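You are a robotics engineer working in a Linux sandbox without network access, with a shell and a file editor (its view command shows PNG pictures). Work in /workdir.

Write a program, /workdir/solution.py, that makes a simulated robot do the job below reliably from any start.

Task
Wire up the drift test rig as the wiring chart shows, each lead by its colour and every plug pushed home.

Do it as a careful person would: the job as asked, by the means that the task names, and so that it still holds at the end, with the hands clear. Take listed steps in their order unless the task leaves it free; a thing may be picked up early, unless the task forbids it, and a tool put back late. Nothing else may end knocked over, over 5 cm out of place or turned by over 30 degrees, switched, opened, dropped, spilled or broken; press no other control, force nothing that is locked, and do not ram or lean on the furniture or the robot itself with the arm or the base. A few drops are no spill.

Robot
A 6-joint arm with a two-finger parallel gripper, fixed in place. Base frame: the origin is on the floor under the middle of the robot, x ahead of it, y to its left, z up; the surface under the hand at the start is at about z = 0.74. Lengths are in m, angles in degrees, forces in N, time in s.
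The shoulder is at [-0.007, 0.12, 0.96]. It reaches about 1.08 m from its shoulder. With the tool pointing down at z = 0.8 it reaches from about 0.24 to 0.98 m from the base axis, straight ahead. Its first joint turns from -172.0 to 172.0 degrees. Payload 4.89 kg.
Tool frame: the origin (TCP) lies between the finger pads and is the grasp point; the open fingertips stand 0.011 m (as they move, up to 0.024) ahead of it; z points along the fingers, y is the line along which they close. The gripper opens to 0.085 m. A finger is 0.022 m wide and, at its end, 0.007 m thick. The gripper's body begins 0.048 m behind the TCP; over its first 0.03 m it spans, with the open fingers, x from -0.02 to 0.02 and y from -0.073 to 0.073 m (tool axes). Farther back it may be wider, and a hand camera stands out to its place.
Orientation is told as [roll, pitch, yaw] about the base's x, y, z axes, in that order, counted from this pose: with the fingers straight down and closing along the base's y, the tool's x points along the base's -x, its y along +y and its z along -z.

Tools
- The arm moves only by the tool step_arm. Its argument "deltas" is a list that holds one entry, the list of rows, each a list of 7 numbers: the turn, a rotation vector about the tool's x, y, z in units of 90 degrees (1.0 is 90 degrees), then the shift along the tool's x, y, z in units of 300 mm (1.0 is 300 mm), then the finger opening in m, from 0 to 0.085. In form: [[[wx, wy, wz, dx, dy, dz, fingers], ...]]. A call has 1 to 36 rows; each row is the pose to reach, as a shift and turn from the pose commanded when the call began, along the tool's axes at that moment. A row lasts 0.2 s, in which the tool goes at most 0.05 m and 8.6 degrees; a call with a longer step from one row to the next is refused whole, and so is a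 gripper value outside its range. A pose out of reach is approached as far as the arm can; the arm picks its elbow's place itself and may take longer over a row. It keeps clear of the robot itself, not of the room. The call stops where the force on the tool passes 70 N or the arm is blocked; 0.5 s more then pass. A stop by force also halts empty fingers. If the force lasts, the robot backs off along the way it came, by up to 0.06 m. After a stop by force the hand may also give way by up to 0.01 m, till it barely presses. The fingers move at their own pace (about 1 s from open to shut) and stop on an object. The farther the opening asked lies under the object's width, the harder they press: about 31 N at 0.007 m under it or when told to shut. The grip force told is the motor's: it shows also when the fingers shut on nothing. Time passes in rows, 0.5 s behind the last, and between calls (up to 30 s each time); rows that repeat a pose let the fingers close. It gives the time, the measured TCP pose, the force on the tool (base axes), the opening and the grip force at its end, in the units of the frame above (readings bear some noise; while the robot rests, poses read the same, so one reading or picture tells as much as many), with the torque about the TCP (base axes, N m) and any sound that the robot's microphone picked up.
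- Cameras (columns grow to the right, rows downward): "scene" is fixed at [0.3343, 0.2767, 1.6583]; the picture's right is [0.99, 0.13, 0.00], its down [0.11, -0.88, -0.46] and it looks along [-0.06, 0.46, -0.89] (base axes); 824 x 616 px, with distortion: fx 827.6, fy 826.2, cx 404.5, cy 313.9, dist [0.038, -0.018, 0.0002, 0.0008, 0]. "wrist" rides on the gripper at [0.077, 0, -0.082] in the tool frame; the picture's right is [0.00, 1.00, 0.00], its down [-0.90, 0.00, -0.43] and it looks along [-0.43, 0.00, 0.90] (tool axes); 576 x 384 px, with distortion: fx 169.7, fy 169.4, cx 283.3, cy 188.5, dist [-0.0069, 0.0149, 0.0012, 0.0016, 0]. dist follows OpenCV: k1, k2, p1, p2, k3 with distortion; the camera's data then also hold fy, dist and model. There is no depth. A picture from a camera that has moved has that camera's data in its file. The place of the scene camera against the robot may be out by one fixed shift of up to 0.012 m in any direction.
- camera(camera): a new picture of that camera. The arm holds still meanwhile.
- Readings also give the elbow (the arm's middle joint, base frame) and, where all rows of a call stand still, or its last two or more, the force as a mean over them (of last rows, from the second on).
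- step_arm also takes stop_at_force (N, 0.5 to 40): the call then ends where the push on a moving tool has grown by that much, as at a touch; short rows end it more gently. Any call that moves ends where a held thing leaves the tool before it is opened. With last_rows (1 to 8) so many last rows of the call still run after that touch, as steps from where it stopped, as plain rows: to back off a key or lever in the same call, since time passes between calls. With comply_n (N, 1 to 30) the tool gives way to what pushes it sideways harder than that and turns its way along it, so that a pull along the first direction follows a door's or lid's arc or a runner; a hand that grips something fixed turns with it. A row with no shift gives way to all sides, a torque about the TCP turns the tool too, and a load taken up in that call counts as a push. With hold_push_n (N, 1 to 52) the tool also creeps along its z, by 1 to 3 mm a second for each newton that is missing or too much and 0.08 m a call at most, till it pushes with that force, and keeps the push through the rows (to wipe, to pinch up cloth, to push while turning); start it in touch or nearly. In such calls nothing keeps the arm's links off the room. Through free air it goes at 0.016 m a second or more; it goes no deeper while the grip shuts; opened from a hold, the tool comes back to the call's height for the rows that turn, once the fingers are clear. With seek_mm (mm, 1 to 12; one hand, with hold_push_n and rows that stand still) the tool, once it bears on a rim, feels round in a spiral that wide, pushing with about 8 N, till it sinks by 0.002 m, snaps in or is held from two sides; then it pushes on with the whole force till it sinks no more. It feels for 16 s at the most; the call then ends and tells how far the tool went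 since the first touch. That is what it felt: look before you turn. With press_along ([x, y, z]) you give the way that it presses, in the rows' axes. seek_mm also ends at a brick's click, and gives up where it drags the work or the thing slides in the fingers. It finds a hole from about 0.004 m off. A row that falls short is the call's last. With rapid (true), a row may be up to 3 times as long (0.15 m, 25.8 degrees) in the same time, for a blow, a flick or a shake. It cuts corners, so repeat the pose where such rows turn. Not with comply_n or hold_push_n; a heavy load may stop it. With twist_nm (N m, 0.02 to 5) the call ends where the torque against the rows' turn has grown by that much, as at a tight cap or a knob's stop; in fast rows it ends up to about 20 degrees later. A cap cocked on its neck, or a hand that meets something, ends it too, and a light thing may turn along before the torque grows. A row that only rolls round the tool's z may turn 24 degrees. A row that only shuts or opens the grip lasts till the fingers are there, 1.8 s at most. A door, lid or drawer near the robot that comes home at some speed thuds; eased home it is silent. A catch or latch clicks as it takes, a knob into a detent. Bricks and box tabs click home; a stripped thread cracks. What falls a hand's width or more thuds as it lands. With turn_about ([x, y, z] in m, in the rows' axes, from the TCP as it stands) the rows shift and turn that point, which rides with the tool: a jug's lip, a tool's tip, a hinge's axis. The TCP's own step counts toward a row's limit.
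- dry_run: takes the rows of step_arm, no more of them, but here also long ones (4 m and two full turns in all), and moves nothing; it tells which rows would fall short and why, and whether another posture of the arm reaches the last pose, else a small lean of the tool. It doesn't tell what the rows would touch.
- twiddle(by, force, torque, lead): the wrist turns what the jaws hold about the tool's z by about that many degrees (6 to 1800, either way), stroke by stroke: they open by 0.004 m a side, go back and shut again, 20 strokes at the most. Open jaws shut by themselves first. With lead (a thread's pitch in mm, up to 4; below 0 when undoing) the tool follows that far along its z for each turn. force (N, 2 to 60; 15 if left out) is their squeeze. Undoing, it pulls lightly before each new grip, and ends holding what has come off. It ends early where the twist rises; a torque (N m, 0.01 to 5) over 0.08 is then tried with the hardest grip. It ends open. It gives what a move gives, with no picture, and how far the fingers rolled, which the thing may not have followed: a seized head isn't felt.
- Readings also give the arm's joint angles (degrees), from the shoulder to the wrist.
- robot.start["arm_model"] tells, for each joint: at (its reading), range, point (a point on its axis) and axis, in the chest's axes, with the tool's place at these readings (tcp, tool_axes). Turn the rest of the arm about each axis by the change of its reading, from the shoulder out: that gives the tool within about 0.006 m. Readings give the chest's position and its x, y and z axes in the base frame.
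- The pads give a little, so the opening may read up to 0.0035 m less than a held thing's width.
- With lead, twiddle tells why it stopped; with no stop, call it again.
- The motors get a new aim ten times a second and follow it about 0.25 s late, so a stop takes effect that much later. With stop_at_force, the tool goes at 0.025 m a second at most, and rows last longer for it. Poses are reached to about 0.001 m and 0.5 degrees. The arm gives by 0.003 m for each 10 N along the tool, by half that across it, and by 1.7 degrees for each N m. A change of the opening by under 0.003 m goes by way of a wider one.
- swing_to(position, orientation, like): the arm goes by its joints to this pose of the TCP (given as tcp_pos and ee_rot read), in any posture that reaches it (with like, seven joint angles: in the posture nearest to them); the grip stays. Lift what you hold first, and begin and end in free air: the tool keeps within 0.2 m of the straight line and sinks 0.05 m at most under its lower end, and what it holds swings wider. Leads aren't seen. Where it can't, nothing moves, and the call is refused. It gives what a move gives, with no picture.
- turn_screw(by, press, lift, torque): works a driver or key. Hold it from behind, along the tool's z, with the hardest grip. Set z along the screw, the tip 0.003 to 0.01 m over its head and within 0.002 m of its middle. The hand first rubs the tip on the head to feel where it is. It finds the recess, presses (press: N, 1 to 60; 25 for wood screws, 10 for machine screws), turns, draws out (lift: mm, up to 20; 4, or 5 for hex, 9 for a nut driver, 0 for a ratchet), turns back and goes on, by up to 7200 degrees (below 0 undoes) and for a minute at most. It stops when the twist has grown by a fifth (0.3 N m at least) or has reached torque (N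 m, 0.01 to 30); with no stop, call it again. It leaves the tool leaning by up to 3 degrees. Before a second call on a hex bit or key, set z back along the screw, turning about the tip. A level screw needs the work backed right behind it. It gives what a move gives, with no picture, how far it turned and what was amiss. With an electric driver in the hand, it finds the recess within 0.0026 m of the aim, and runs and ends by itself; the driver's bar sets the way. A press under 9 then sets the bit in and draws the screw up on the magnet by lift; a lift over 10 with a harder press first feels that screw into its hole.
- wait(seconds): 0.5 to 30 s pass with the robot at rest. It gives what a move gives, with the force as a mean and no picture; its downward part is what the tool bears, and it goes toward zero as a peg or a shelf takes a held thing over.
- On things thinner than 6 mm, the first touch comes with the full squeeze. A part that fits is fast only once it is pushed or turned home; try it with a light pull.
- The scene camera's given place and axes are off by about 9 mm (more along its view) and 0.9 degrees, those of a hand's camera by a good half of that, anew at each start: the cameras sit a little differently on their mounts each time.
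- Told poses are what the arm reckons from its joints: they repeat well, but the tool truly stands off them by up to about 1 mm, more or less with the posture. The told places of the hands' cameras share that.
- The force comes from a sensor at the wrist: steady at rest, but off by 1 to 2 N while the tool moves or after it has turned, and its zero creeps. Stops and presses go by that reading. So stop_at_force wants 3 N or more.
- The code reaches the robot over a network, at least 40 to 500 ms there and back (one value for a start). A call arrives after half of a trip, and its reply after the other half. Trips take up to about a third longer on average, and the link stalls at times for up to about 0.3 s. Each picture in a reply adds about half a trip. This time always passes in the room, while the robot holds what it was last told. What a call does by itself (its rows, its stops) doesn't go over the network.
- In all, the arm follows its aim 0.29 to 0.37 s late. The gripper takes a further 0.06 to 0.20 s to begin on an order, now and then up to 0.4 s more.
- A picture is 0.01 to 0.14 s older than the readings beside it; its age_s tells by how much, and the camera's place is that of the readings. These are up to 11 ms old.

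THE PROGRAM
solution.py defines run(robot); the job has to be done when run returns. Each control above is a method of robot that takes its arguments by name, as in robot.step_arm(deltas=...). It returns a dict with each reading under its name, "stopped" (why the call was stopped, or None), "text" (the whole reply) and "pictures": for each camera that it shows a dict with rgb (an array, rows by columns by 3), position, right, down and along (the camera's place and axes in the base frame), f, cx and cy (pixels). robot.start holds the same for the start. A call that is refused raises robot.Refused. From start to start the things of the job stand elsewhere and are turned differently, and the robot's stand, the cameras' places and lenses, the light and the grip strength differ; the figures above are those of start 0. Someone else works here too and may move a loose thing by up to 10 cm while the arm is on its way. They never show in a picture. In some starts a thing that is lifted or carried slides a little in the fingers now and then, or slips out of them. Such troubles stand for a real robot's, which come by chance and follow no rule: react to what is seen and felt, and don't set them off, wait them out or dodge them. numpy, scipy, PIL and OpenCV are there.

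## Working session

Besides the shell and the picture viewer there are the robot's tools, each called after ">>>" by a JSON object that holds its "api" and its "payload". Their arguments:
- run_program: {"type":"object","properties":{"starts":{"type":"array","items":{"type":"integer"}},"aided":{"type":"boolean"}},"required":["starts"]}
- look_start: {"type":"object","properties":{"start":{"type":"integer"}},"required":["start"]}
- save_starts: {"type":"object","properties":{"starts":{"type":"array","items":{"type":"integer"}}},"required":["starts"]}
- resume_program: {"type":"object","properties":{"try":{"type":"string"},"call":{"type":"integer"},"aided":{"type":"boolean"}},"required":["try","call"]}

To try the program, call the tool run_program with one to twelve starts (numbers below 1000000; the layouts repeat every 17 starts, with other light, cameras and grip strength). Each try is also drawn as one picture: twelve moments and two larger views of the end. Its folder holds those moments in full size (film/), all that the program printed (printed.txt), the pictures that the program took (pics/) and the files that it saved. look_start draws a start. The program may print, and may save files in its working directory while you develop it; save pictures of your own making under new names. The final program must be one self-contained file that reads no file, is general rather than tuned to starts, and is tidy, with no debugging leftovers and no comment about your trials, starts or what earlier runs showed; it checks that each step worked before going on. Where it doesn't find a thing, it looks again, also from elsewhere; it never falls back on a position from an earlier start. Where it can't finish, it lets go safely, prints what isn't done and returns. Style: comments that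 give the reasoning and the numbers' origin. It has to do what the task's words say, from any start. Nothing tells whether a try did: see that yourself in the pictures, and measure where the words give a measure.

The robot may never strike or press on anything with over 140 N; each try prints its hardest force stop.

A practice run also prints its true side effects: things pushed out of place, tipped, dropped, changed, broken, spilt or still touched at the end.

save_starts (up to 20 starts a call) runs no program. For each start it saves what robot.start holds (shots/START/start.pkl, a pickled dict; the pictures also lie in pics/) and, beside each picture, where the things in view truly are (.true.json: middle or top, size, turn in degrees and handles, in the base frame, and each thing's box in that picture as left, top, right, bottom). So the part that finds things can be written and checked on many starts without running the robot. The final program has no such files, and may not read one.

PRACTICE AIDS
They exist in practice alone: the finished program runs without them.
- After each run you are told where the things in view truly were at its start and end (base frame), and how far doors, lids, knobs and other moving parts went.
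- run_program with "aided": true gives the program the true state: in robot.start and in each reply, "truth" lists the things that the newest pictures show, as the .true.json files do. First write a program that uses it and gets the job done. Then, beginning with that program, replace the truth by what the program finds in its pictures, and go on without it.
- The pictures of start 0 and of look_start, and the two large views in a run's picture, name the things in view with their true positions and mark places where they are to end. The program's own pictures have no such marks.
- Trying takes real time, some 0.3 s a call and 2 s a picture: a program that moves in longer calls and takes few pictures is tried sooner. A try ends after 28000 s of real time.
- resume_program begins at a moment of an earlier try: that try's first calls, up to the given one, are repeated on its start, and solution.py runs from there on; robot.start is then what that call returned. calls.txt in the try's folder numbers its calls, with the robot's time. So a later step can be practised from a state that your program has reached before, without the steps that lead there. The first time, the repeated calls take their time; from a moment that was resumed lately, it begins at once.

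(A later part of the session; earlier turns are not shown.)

```bash
cd /workdir && ls && ls runs dev src && wc -l src/* && cat src/a_base.py src/b_arm.py
```

```text
__pycache__
dev
pics
runs
shots
solution.py
src
start0
v
dev:
ba0.py
build.sh
cal0.pkl
common.py
e1.py
e2.py
e3.py
e4.py
eh.py
g0.py
g1.py
g2.py
hook.py
lib0.py
mont.py
t_fp.py
t_plan.py
t_plug.py
t_rig.py

runs:
002_start0
003_start0
004_start0
005_start0
006_start11
006_start13
006_start16
006_start23
006_start27
006_start3
006_start4
006_start9

src:
a_base.py
b_arm.py
c_rig.py
d_plug.py
e_plan.py
f_job.py
   94 src/a_base.py
  114 src/b_arm.py
  201 src/c_rig.py
  214 src/d_plug.py
  119 src/e_plan.py
  410 src/f_job.py
 1152 total
"""Wire up the drift test rig as its chart shows.

The sockets face up and the plugs lie flat, so each plug is pinched with the hand leaning along it;
half a turn of the wrist then points the pin down while the hand stays on the robot's side of the
rig, away from the chart. A lead is springy and keeps its U: with one plug in, the other hangs pin
down in front of the rig, where it is found and pinched in the same way.

Once the rig is found, everything is told in the rig's frame: the origin is on the bench under the
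leftmost socket, x points to the chart, y to the left and z up. Metres, degrees and newtons.
"""
import itertools
from collections import namedtuple

import cv2
import numpy as np
from scipy import ndimage
from scipy.optimize import least_squares
from scipy.spatial.transform import Rotation

# ---------------------------------------------------------------------------------------------
# The things' make, measured in rectified pictures of the wrist camera.

BENCH_Z = 0.74   # base frame, from the robot's description; the sockets' fit corrects it
TOP = 0.046      # height of the devices' tops over the bench
SOCKET_NAMES = ("stick jig X", "stick jig Y", "logger 1", "logger 2", "logger 3", "logger 5 V",
                "trigger jig OUT", "power supply 5 V")
SOCKETS = np.array([[0.0, -y, TOP] for y in (0, 0.036, 0.087, 0.123, 0.159, 0.195, 0.25, 0.309)])
# The rig from above, as rectangles: x from, x to, y from, y to, RGB.
RIG_PAINT = ((-0.021, 0.069, -0.060, 0.018, (125, 160, 100)),    # stick jig
             (-0.021, 0.069, -0.216, -0.068, (220, 220, 215)),   # logger
             (0.035, 0.063, -0.206, -0.077, (45, 55, 45)),       # its display
             (-0.021, 0.069, -0.276, -0.224, (235, 155, 70)),    # trigger jig
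             (-0.021, 0.069, -0.334, -0.284, (160, 165, 170)))   # power supply
# The chart leans back. Its rectangles run up the sheet, then to the left of the sheet's middle.
CHART_LEAN, CHART_HALF_WIDTH, CHART_HEIGHT = 28.5, 0.21, 0.265
CHART_PAINT = ((0.163, 0.255, 0.106, 0.190, (120, 145, 100)),
               (0.163, 0.255, -0.132, -0.075, (215, 140, 65)),
               (0.163, 0.255, -0.196, -0.140, (145, 145, 150)))
# Its terminals are drawn in the sockets' order, each as a dot in the colour of its lead.
CHART_DOTS = np.array([[0.178, y, 0.0] for y in
                       (0.169, 0.13, 0.074, 0.035, -0.004, -0.044, -0.103, -0.168)])
COLOURS = ("red", "yellow", "blue", "black")
HALF_WIDTH, HALF_LENGTH = 0.006, 0.011    # of a plug's square body
RELIEF = 0.011                            # length of the cone between body and cable
PIN = {"red": 0.014, "yellow": 0.014, "blue": 0.014, "black": 0.0095}

# The gripper, from the robot's description.
OPEN = 0.085
CAMERA_AT = np.array([0.077, 0.0, -0.082])
PAD_CORNER = np.array([-0.011, 0.0, 0.024])   # of the nearly shut fingertips, away from the camera
DOWN = np.diag([-1.0, 1.0, -1.0])             # the tool's axes at zero roll, pitch and yaw
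X, Y, Z = np.eye(3)


class Trouble(Exception):
    """A step did not work; the text says what was seen or felt."""


# ---------------------------------------------------------------------------------------------
# Geometry

def unit(v):
    return v / (np.linalg.norm(v, axis=-1, keepdims=True) + 1e-12)


def turn(axis, degrees):
    return Rotation.from_rotvec(np.asarray(axis) * degrees, degrees=True).as_matrix()


def wrap(degrees):
    return (degrees + 180.0) % 360.0 - 180.0


def angle_between(axes_a, axes_b):
    return np.degrees(Rotation.from_matrix(axes_a.T @ axes_b).magnitude())


def ramp(value, zero_at, one_at):
    return np.clip((value - zero_at) / (one_at - zero_at), 0.0, 1.0)


def grid(*ticks):
    return np.stack(np.meshgrid(*ticks, indexing="ij"), axis=-1)


def attitude(yaw, roll, lean):
    """The tool's axes. A positive lean raises the camera; at no roll the fingers close level."""
    return turn(Z, yaw) @ turn(X, roll) @ turn(Y, lean) @ DOWN


def attitude_angles(axes):
    return Rotation.from_matrix(axes @ DOWN).as_euler("ZXY", degrees=True)


# ---------------------------------------------------------------------------------------------
# The arm

class Arm:
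    """Moves the tool to poses that are told in a frame of choice, minding the joints' ranges."""

    def __init__(self, robot):
        self.robot = robot
        self.reading = robot.start
        self.grip = min(OPEN, robot.start["gripper_width"])
        self.origin, self.frame = np.zeros(3), np.eye(3)
        model = robot.start["arm_model"]
        point = np.array(model["point"])
        self.ranges = np.array(model["range"])
        self.foot = np.array(robot.start["chest position"]) + point[0]
        self.upper_arm = np.linalg.norm(np.cross(point[3] - point[1], model["axis"][1]))
        self.forearm = np.linalg.norm(np.cross(point[4] - point[3], model["axis"][1]))
        self.wrist_aside = (point[6] - point[0]) @ model["axis"][1]
        self.wrist_link = (point[4] - point[6]) @ model["axis"][5]
        self.hand_length = (model["tcp"] - point[5]) @ model["axis"][6]

    @property
    def place(self):
        return (self.reading["tcp_pos"] - self.origin) @ self.frame

    @property
    def axes(self):
        told = Rotation.from_euler("xyz", self.reading["ee_rot"], degrees=True).as_matrix()
        return self.frame.T @ told @ DOWN

    @property
    def force(self):
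        return np.array(self.reading.get("mean force", self.reading["contact_force"])) @ self.frame

    @property
    def width(self):
        return self.reading["gripper_width"]

    @property
    def last_joint(self):
        return self.reading["joint angles"][6]

    def joints(self, place, axes):
        """The joint angles for a pose, with the elbow up and the wrist as at the start."""
        across, _, ahead = (self.frame @ axes).T
        wrist = self.origin + self.frame @ place - self.hand_length * ahead - self.foot
        aside = min(1.0, self.wrist_aside / np.hypot(wrist[0], wrist[1]))
        swivel = np.arctan2(wrist[1], wrist[0]) - np.arcsin(aside)
        out = np.array([np.cos(swivel), np.sin(swivel), 0.0])
        hinge = np.array([-out[1], out[0], 0.0])
        link = unit(np.cross(hinge, ahead))
        end = wrist + self.wrist_link * link
        reach, height = end @ out, end[2]
        a, b = self.upper_arm, self.forearm
        elbow = np.arccos(np.clip((reach ** 2 + height ** 2 - a * a - b * b) / (2 * a * b), -1, 1))
        shoulder = np.arctan2(reach, height) - np.arctan2(b * np.sin(elbow), a + b * np.cos(elbow))
        nod = shoulder + elbow + np.arctan2(-link[2], -link @ out)
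        twist = np.arctan2(np.cross(link, across) @ ahead, link @ across)
        return np.degrees([swivel, shoulder, 0.0, elbow, nod, np.arccos(hinge @ ahead), twist])

    def reaches(self, place, axes):
        """Whether every joint stays 1.5 degrees short of its ends (the third is a dummy)."""
        joints = self.joints(place, axes)
        spare = np.minimum(joints - self.ranges[:, 0], self.ranges[:, 1] - joints)
        return np.delete(spare, 2).min() > 1.5

    def eased(self, place, axes, twist):
        """The axes, rolled as far as needed to keep the last joint on the side where twist lies."""
        needed = twist + wrap(self.joints(place, axes)[6] - twist)
        allowed = np.clip(needed, self.ranges[6, 0] + 1.5, self.ranges[6, 1] - 1.5)
        return axes @ turn(Z, allowed - needed)

    def rows(self, way, step, turn_step):
        """Poses along straight lines; the yaw goes round the way that the last joint allows."""
        rows, place, axes = [], self.place, self.axes
        for goal, goal_axes in way:
            joints, angles = self.joints(place, axes), attitude_angles(axes)
            joint_change = self.joints(goal, goal_axes) - joints
            change = attitude_angles(goal_axes) - angles
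            yaw_by_joints = joint_change[0] - joint_change[6]
            change[0] = yaw_by_joints + wrap(change[0] - yaw_by_joints)
            count = int(max(np.linalg.norm(goal - place) / step,
                            np.linalg.norm(change) / turn_step)) + 1
            for part in np.arange(1, count + 1) / count:
                at = place + part * (goal - place)
                rows.append((at, self.eased(at, attitude(*(angles + part * change)),
                                            joints[6] + part * joint_change[6])))
            place, axes = rows[-1]
        return rows

    def go(self, *way, grip=None, step=0.035, turn_step=7.0, rest=0, **options):
        """Go through the poses (place, axes). Returns why the arm stopped early, or None."""
        if grip is not None:
            self.grip = grip
        rows = self.rows(way, step, turn_step)
        rows += rows[-1:] * rest
        for first in range(0, len(rows), 36):
            place, axes = self.place, self.axes
            deltas = [np.r_[Rotation.from_matrix(axes.T @ row_axes).as_rotvec(degrees=True) / 90,
                            (at - place) @ axes / 0.3, self.grip].tolist()
                      for at, row_axes in rows[first:first + 36]]
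            self.reading = self.robot.step_arm(deltas=[deltas], **options)
            if self.reading["stopped"]:
                return self.reading["stopped"]
        return None

    def shift(self, by, **options):
        return self.go((self.place + by, self.axes), **options)

    def fingers(self, opening):
        self.grip = opening
        self.reading = self.robot.step_arm(deltas=[[[0.0] * 6 + [opening]]])
```

```bash
cd /workdir && cat src/c_rig.py src/d_plug.py
```

```text
# ---------------------------------------------------------------------------------------------
# Pictures

class View:
    """A picture with its camera, in the frame (origin, frame).

    mount is the camera's error on its mount: a shift and a rotation vector in its own axes.
    """

    def __init__(self, picture, mount=np.zeros(6), origin=np.zeros(3), frame=np.eye(3)):
        told = np.column_stack([picture["right"], picture["down"], picture["along"]])
        self.picture = picture
        self.rgb = np.asarray(picture["rgb"], np.float32)
        self.eye = (picture["position"] + told @ mount[:3] - origin) @ frame
        self.axes = frame.T @ told @ Rotation.from_rotvec(mount[3:]).as_matrix()

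    def project(self, points):
        """Column and row of points, by OpenCV's lens model; what lies behind lands outside."""
        lens = self.picture
        k1, k2, p1, p2, k3 = (float(k) for k in lens.get("dist", np.zeros(5)))
        seen = (points - self.eye.astype(points.dtype)) @ self.axes.astype(points.dtype)
        depth = np.maximum(seen[..., 2], 1e-4)
        a, b = seen[..., 0] / depth, seen[..., 1] / depth
        # The polynomial holds only as far as the picture's corners.
        r2 = np.minimum(a * a + b * b, 1.2 * (lens["cx"] ** 2 + lens["cy"] ** 2) / lens["f"] ** 2)
        gain = 1 + r2 * (k1 + r2 * (k2 + r2 * k3)) + np.clip(2 * (p1 * b + p2 * a), -0.1, 0.1)
        return np.stack([lens["f"] * (a * gain + p2 * r2) + lens["cx"],
                         lens.get("fy", lens["f"]) * (b * gain + p1 * r2) + lens["cy"]], axis=-1)

    def sample(self, image, points):
        """The image's values where the points are seen; NaN outside the picture."""
        pixels = self.project(points).reshape(-1, 2).astype(np.float32)
        count = len(pixels)
        # remap takes no map with a side over 32767, so the list is folded into rows.
        folded = np.pad(pixels, ((0, 256 - count % 256), (0, 0))).reshape(-1, 256, 2)
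        values = cv2.remap(image, folded, None, cv2.INTER_LINEAR, borderValue=(np.nan,) * 3)
        values = values.reshape(-1, *image.shape[2:])[:count]
        return values.reshape(points.shape[:-1] + image.shape[2:])

    def ray(self, pixel):
        lens = self.picture
        matrix = np.array([[lens["f"], 0, lens["cx"]], [0, lens.get("fy", lens["f"]), lens["cy"]],
                           [0, 0, 1.0]])
        plain = cv2.undistortPoints(np.array([[pixel]], float), matrix,
                                    np.array(lens.get("dist", np.zeros(5)), float))
        return self.axes @ unit(np.r_[plain[0, 0], 1.0])

    def at_height(self, pixel, z):
        ray = self.ray(pixel)
        return self.eye + ray * (z - self.eye[2]) / min(ray[2], -0.05)


def likeness(rgb, colour):
    """How much white-balanced pixels look like a lead of that colour, from 0 to 1."""
    red, green, blue = np.moveaxis(rgb, -1, 0)
    warmth = (red - blue) / (red + 15)
    # Green's place between blue and red is about 0 for the red lead, 0.5 for the orange jig and
    # for wood, and 0.8 for the yellow lead; shade and grey blur leave it as it is.
    hue = (green - blue) / np.maximum(red - blue, 1)
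    if colour == "red":
        return ramp(warmth, 0.1, 0.6) * ramp(hue, 0.38, 0.18)
    if colour == "yellow":
        return ramp(warmth, 0.15, 0.7) * ramp(hue, 0.58, 0.72) * ramp(hue, 1.25, 0.95)
    if colour == "blue":
        return ramp((blue - red) / (blue + 15), 0.17, 0.6)
    bright = np.maximum(np.maximum(red, green), blue)
    grey = ramp((bright - np.minimum(np.minimum(red, green), blue)) / (bright + 25), 0.42, 0.18)
    return grey * ramp(np.log((bright + 10) / 45), 1.4, 0.0)


def likeness_to_paint(seen, paint):
    """Correlation of rows of seen colours with painted ones; blind to exposure and colour cast."""
    known = np.isfinite(seen)
    mean = np.nansum(seen, -2, keepdims=True) / np.maximum(known.sum(-2, keepdims=True), 1)
    seen, paint = np.where(known, seen - mean, 0.0), paint - paint.mean(0)
    # Hue tells more than brightness, which shadows change, so half of the brightness is taken out.
    seen, paint = (c - 0.5 * c.mean(-1, keepdims=True) for c in (seen, paint))
    spread = np.sqrt((seen ** 2).sum((-2, -1)) * (paint ** 2).sum())
    return (seen * paint).sum((-2, -1)) / (spread + 1e-6)


def green_spots(view):
    """The middles of the largest green patches: the stick jig, and its box on the chart."""
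    red, green, blue = cv2.split(np.log(cv2.GaussianBlur(view.rgb, (0, 0), 1.5) + 20))
    # Most of the room is about grey, so the picture's medians tell the camera's colour cast.
    mask = ((green - red > np.median(green - red) + 0.11)
            & (green - blue > np.median(green - blue) + 0.12))
    _, _, stats, middles = cv2.connectedComponentsWithStats(mask.astype(np.uint8))
    areas = stats[1:, cv2.CC_STAT_AREA]
    return [middles[1 + k] for k in np.argsort(-areas)[:6] if areas[k] > 80]


# ---------------------------------------------------------------------------------------------
# Finding the rig and the chart

def painted(points, rectangles, ground):
    paint = np.full(points.shape, ground)
    for x0, x1, y0, y1, colour in rectangles:
        paint[np.all((points[:, :2] > (x0, y0)) & (points[:, :2] < (x1, y1)), axis=1)] = colour
    return paint


def match_paint(view, points, paint, greens, floor):
    """Lay a painted thing that stands at the height floor over each green patch of a picture.

    greens are points of the thing where such a patch's middle may lie.
    Returns the best (likeness, origin, yaw).
    """
    def best_of(poses):
        laid = np.array([(points - green) @ turn(Z, yaw).T + (x, y, z) for x, y, yaw in poses])
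        scores = likeness_to_paint(view.sample(view.rgb, laid), paint)
        return scores.max(), poses[scores.argmax()]

    found = [(0.0, np.zeros(3), 0.0)]
    moves = grid(*[(-1, 0, 1)] * 3).reshape(-1, 3)
    for spot, green in itertools.product(green_spots(view), greens):
        *middle, z = view.at_height(spot, floor + green[2])
        score, pose = best_of(np.array([(*middle, yaw) for yaw in range(-180, 180, 4)]))
        for size in np.repeat([8, 4, 2, 1, 0.5], 3):
            score, pose = best_of(pose + size * moves * (0.002, 0.002, 0.5))
        origin = np.r_[pose[:2], floor + green[2]] - turn(Z, pose[2]) @ green
        found.append((score, origin, pose[2]))
    return max(found, key=lambda match: match[0])


def match_rig(view):
    points = grid(np.arange(-0.0285, 0.078, 0.005), np.arange(-0.3425, 0.03, 0.005), [TOP])
    points = points.reshape(-1, 3)
    # From a low camera the green patch is mostly the stick jig's front.
    greens = np.array([[0.024, -0.021, 0.04], [0.005, -0.021, 0.035]])
    return match_paint(view, points, painted(points, RIG_PAINT, 110.0), greens, BENCH_Z)


def read_chart(view, white):
    """The chart's origin and yaw, and the colour of each of its terminals (None if unclear)."""
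    sheet = turn(Y, CHART_LEAN - 90).T
    flat = grid(np.arange(0.1455, 0.27, 0.005), np.arange(-0.2025, 0.205, 0.005), [0.0])
    flat = flat.reshape(-1, 3)
    score, origin, yaw = match_paint(view, flat @ sheet, painted(flat, CHART_PAINT, 210.0),
                                     [(0.21, 0.148, 0.0) @ sheet], 0.0)
    within_dot = grid(*[(-0.002, 0, 0.002)] * 2, [0.0]).reshape(-1, 3)
    dots = origin + (CHART_DOTS[:, None] + within_dot) @ sheet @ turn(Z, yaw).T
    seen = view.sample(view.rgb, dots) / white
    votes = np.array([likeness(seen, colour).mean(1) for colour in COLOURS]).T
    return origin, yaw, [COLOURS[vote.argmax()] if score > 0.5 and vote.max() > 0.3 else None
                         for vote in votes]


def find_hole(view, near, within):
    """The pixel of the small dark spot near a point of a level top, or None."""
    ticks = np.arange(-40, 41) * 0.0003
    offsets = grid(ticks, ticks, [0.0])[:, :, 0]
    patch = view.sample(view.rgb, near + offsets).max(-1)
    if not np.isfinite(patch).all() or np.percentile(patch, 12) < 0.55 * np.percentile(patch, 90):
        return None   # out of the picture, or partly behind a finger
    patch = cv2.GaussianBlur(patch, (0, 0), 2)
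    # Closing with a disc of 9 mm wipes out a hole and leaves the top's own brightness.
    top = cv2.morphologyEx(patch, cv2.MORPH_CLOSE,
                           cv2.getStructuringElement(cv2.MORPH_ELLIPSE, (31, 31)))
    dark = (top - patch) / (top + 10)
    spot = cv2.GaussianBlur(dark, (0, 0), 4) * (np.linalg.norm(offsets, axis=-1) < within)
    peak = np.unravel_index(spot.argmax(), spot.shape)
    if spot[peak] < 0.12:
        return None
    weight = ramp(dark / dark[peak], 0.4, 0.7)
    weight *= np.linalg.norm(offsets - offsets[peak], axis=-1) < 0.005
    return view.project(near + np.tensordot(weight, offsets, 2) / weight.sum())


def fit_rig(pictures, origin, yaw):
    """Fit the rig's pose and the wrist camera's error on its mount to the sockets seen.

    The pictures are taken up one by one, so that each is searched with what the earlier ones
    told. Returns origin, yaw, mount and, for each picture, how many sockets agree within a pixel.
    """
    def sockets(guess):
        return guess[:3] + SOCKETS @ turn(Z, guess[3]).T

    def misses(guess):
        return [View(picture, guess[4:]).project(sockets(guess))[which] - pixels
                for picture, which, pixels in sightings]

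    def residuals(guess):
        # A pixel is good to about 0.3; the mount is told to about 5 mm and half a degree.
        told = np.r_[(guess[2] - BENCH_Z) / 0.01, guess[4:7] / 0.005, guess[7:] / 0.01]
        return np.r_[np.concatenate(misses(guess)).ravel() / 0.3, told]

    best = np.r_[origin, yaw, np.zeros(6)]
    rounds = [(pictures[:count + 1], 0.008) for count in range(len(pictures))]
    for some, within in rounds + [(pictures, 0.003)]:
        sightings = []
        for picture in some:
            view = View(picture, best[4:])
            holes = [find_hole(view, socket, within) for socket in sockets(best)]
            which = [k for k, hole in enumerate(holes) if hole is not None]
            sightings.append((picture, which, np.reshape([holes[k] for k in which], (-1, 2))))
        best = least_squares(residuals, best, loss="soft_l1", x_scale="jac").x
    agreeing = [int((np.linalg.norm(miss, axis=1) < 1.0).sum()) for miss in misses(best)]
    return best[:3], best[3], best[4:], agreeing


# ---------------------------------------------------------------------------------------------
# Finding plugs

# A plug's frame: the origin is the middle of its body, z runs along the pin.
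Plug = namedtuple("Plug", "colour middle axes score")

# The rig's black parts as boxes (low corner, high corner): stick, display and trigger.
BLACK_PARTS = np.array([[(0.036, -0.034, TOP), (0.064, -0.006, 0.083)],
                        [(0.034, -0.207, TOP), (0.064, -0.076, TOP)],
                        [(0.034, -0.261, TOP), (0.068, -0.239, 0.070)]])
# With the row of devices and the plate under it.
RIG_SOLIDS = np.r_[BLACK_PARTS, [[(-0.021, -0.334, 0), (0.069, 0.018, TOP)],
                                 [(-0.027, -0.345, 0), (0.075, 0.029, 0.005)]]]


def corners(box):
    return grid(*np.transpose(box)).reshape(-1, 3)


def box_distance(points, boxes):
    """The distance of each point (first index) from each box (second); below 0 inside."""
    beyond = np.maximum(boxes[:, 0] - points[:, None], points[:, None] - boxes[:, 1])
    return np.linalg.norm(np.maximum(beyond, 0), axis=-1) + np.minimum(beyond.max(-1), 0)


def rig_clearance(points):
    """How far each point is from the bench and the rig."""
    return np.minimum(box_distance(points, RIG_SOLIDS).min(1), points[:, 2])


def hand_boxes(opening):
    """The hand as boxes in the tool frame; the first two are the pads."""
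    tip = PAD_CORNER[2] - 0.013 * (opening / OPEN) ** 2.5   # the fingers swing back as they open
    inner = opening / 2
    finger = [[(-0.011, inner, tip - 0.038), (0.011, inner + 0.007, tip)],
              [(-0.008, inner + 0.007, tip - 0.038), (0.008, inner + 0.015, tip - 0.004)],
              [(-0.020, inner - 0.002, -0.048), (0.020, inner + 0.034, tip - 0.036)]]
    boxes = [np.sort(np.multiply(box, (1, side, 1)), axis=0) for box in finger for side in (1, -1)]
    return np.array(boxes + [[(-0.020, -0.068, -0.078), (0.020, 0.068, -0.048)],    # palm
                             [(-0.040, -0.040, -0.170), (0.040, 0.040, -0.078)],    # body
                             [(-0.058, -0.058, -0.300), (0.058, 0.058, -0.170)],    # wrist
                             [(-0.058, -0.017, -0.113), (-0.040, 0.017, -0.074)],   # connector
                             [(0.040, -0.015, -0.113), (0.100, 0.015, -0.074)]])    # camera


class Sight(View):
    """A picture of the wrist camera with a map of each lead's colour; NaN where it can't tell."""

    def __init__(self, picture, mount, arm, white):
        super().__init__(picture, mount, arm.origin, arm.frame)
        # The camera sets its exposure anew for each picture; the bench is scaled to mid grey.
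        bench = grid(np.arange(-0.2, -0.03, 0.01), np.arange(-0.33, 0.1, 0.01), [0.0])
        greys = self.sample(self.rgb, bench).mean(-1)
        greys = greys[greys > 60]
        rgb = self.rgb / np.float32(white * (np.median(greys) / 125 if greys.size > 30 else 1))
        self.maps = {colour: likeness(rgb, colour) for colour in COLOURS}
        self.maps["black"][self._covered(corners(box) for box in BLACK_PARTS)] = np.nan
        hand = self._covered(arm.place + corners(box) @ arm.axes.T
                             for box in hand_boxes(arm.width)[:7])
        for image in self.maps.values():
            image[hand] = np.nan

    def _covered(self, solids):
        mask = np.zeros(self.rgb.shape[:2], np.uint8)
        for points in solids:
            if ((points - self.eye) @ self.axes[:, 2]).min() > 0.01:
                cv2.fillConvexPoly(mask, cv2.convexHull(self.project(points).astype(np.int32)), 1)
        return cv2.dilate(mask, np.ones((5, 5), np.uint8)) > 0


def carve(sights, colour, points, least):
    """Those points that have the colour in every sight that shows them, and in two at least."""
    shown = np.zeros(len(points))
    for sight in sights:
        value = sight.sample(sight.maps[colour], points)
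        keep = ~(value < least)
        points, shown = points[keep], (shown + np.isfinite(value))[keep]
    return points[shown >= 2]


def thick_spots(sights, colour, points, count):
    """Places where all sights show a lump as thick as a plug: not a cable, not a wide patch."""
    points = carve(sights, colour, points, 0.35)
    ring = np.radians(np.arange(0, 360, 45))[:, None, None].astype(np.float32)
    total, shown = np.zeros((2, len(points)))
    for sight in sights:
        ray = unit(points - sight.eye.astype(np.float32))
        side = unit(np.cross(ray, sight.axes[:, 1].astype(np.float32)))
        spokes = np.cos(ring) * side + np.sin(ring) * np.cross(ray, side)
        inside = sight.sample(sight.maps[colour], points + 0.004 * spokes)
        outside = sight.sample(sight.maps[colour], points + 0.012 * spokes)
        lump = np.sort(inside, axis=0)[:4].mean(0) - np.fmax(outside[:4], outside[4:]).min(0)
        total += np.nan_to_num(lump)
        shown += np.isfinite(lump)
    score = total / (shown + 1)
    spots = []
    while len(spots) < count and score.max(initial=0) > 0.08:
        spots.append(points[score.argmax()])
        score[np.linalg.norm(points - spots[-1], axis=1) < 0.017] = 0
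    return spots


def plug_outline():
    """Points for testing a plug's outline: place, direction, radius and two faces' normals.

    An edge of the body, rounded by 1 mm, is on the outline where just one of its faces is seen.
    The relief and the first 10 mm of cable are round: they have no faces and are always on it.
    """
    core = np.array([HALF_WIDTH, HALF_WIDTH, HALF_LENGTH]) - 0.001
    rows = []
    for one, other, along, stations in ((X, Y, Z, (-0.008, -0.003, 0.003, 0.008)),
                                        (X, Z, Y, (-0.0038, 0.0038)), (Y, Z, X, (-0.0038, 0.0038))):
        for a, b, station in itertools.product((-1, 1), (-1, 1), stations):
            rows.append((core * (a * one + b * other) + station * along, along, 0.001,
                         a * one, b * other))
    for back, radius in ((0.004, 0.0035), (0.008, 0.003), (0.014, 0.002), (0.02, 0.002)):
        rows += [(-(HALF_LENGTH + back) * Z, a * Z, radius, 0 * Z, 0 * Z) for a in (-1, 1)]
    return [np.array(column, np.float32) for column in zip(*rows)]


OUTLINE = plug_outline()


def outline_scores(sights, colour, middles, axes, gap, swell=0.0):
    """For many poses: along how much of the outline the colour drops from inside to outside.

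    It is read gap pixels to either side. swell is how many pixels blur has widened the patch by.
    """
    place, along, radius, one, other = OUTLINE
    middles, axes = middles.astype(np.float32)[:, None], axes.astype(np.float32)
    pixels = np.float32(np.reshape([-gap, gap], (2, 1, 1)) + np.reshape(swell, (-1, 1)))
    # Black differs from the shaded bench by about a third of what the colours do.
    clear_drop = 0.28 if colour == "black" else 0.7
    total = weights = 1e-9
    for sight in sights:
        to_eye = (sight.eye.astype(np.float32) - middles) @ axes - place
        distance = np.linalg.norm(to_eye, axis=-1)
        normal = np.cross(along, to_eye)
        length = np.linalg.norm(normal, axis=-1) + 1e-9
        normal /= np.where((normal * (one + other)).sum(-1) < 0, -length, length)[..., None]
        offsets = np.maximum(radius + pixels * distance / sight.picture["f"], -abs(one).sum(-1))
        points = middles + (place + offsets[..., None] * normal) @ axes.swapaxes(1, 2)
        inside, outside = sight.sample(sight.maps[colour], points)
        drop = np.tanh((inside - outside) / clear_drop)
        weight = ((to_eye * one).sum(-1) * (to_eye * other).sum(-1) <= 0) * length / distance
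        total = total + (weight * np.nan_to_num(drop)).sum(-1)
        # What is hidden counts a little against a pose, or hiding its misfits would pay.
        weights = weights + (weight * np.where(np.isnan(drop), 0.25, 1.0)).sum(-1)
    return total / weights


def fit_plug(sights, colour, spot, random):
    """The best plug pose near a spot: try all attitudes, then close in by cross-entropy."""
    def close_in(middle, start_axes, spread, gaps):
        mean, cover = np.zeros(7), np.diag(np.repeat(spread, (3, 3, 1))) ** 2
        for gap in gaps:
            tried = random.multivariate_normal(mean, cover, 200)
            turned = start_axes @ Rotation.from_rotvec(tried[:, 3:6]).as_matrix()
            result = outline_scores(sights, colour, middle + tried[:, :3], turned, gap,
                                    np.clip(tried[:, 6], -0.5, 1.0))
            best = tried[np.argsort(-result)[:28]]
            cover = 0.3 * cover + 0.7 * (best - mean).T @ (best - mean) / len(best)
            mean = best.mean(0)
        return Plug(colour, middle + mean[:3],
                    start_axes @ Rotation.from_rotvec(mean[3:6]).as_matrix(), result.max())

    middles = spot + random.normal(0, 0.002, (2500, 3))
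    axes = Rotation.random(len(middles), random).as_matrix()
    scores = outline_scores(sights, colour, middles, axes, 2.5)
    # The body alone fits either way round, so three starts at least 40 degrees apart are followed.
    rough = []
    for _ in range(3):
        k = scores.argmax()
        rough.append(close_in(middles[k], axes[k], (0.002, 0.2, 0.1), (2.5, 2.0, 2.0, 1.5, 1.5)))
        scores[axes[:, :, 2] @ axes[k, :, 2] > 0.77] = -1
    plug = max(rough, key=lambda found: found.score)
    plug = close_in(plug.middle, plug.axes, (0.0008, 0.1, 0.3), [1.5] * 3 + [1.0] * 9)
    return plug._replace(score=plug.score * solidity(sights, plug))


def solidity(sights, plug):
    """The share of the plug's body that has its colour; none if it would lie inside the rig."""
    inner = grid(*[(-0.003, 0.003)] * 2, (-0.008, -0.003, 0.003, 0.008)).reshape(-1, 3)
    inner = plug.middle + inner @ plug.axes.T
    seen = np.array([sight.sample(sight.maps[plug.colour], inner) for sight in sights])
    if np.isfinite(seen).sum() < 1.5 * len(inner) or rig_clearance(inner).min() < -0.001:
        return 0.0
    return np.nanmean(ramp(seen, 0.1, 0.3))


def find_plugs(sights, colour, low, high, count):
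    """The plugs of a colour within a box, at most count of them, the surest first."""
    points = grid(*[np.arange(a, b, 0.004, dtype=np.float32) for a, b in zip(low, high)])
    random = np.random.default_rng(0)
    fits = [fit_plug(sights, colour, spot, random)
            for spot in thick_spots(sights, colour, points.reshape(-1, 3), count + 3)]
    plugs = []
    for plug in sorted(fits, key=lambda found: -found.score):
        if all(np.linalg.norm(plug.middle - other.middle) > 0.011 for other in plugs):
            plugs.append(plug)
    return plugs


def seating_gap(sights, colour, socket):
    """How far the plug's body stands over the device at a socket, or None if none is there."""
    ticks = (-0.0012, -0.0006, 0, 0.0006, 0.0012)
    poses = grid(ticks, ticks, np.arange(-0.001, 0.012, 0.0003), range(0, 90, 15)).reshape(-1, 4)
    axes = Rotation.from_euler("z", poses[:, 3:], degrees=True).as_matrix() @ DOWN
    scores = outline_scores(sights, colour, SOCKETS[socket] + HALF_LENGTH * Z + poses[:, :3],
                            axes, 1.2, 0.3)
    DEBUG("seating", scores.max(), poses[scores.argmax()])
    return poses[scores.argmax(), 2] if scores.max() > 0.4 else None
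```

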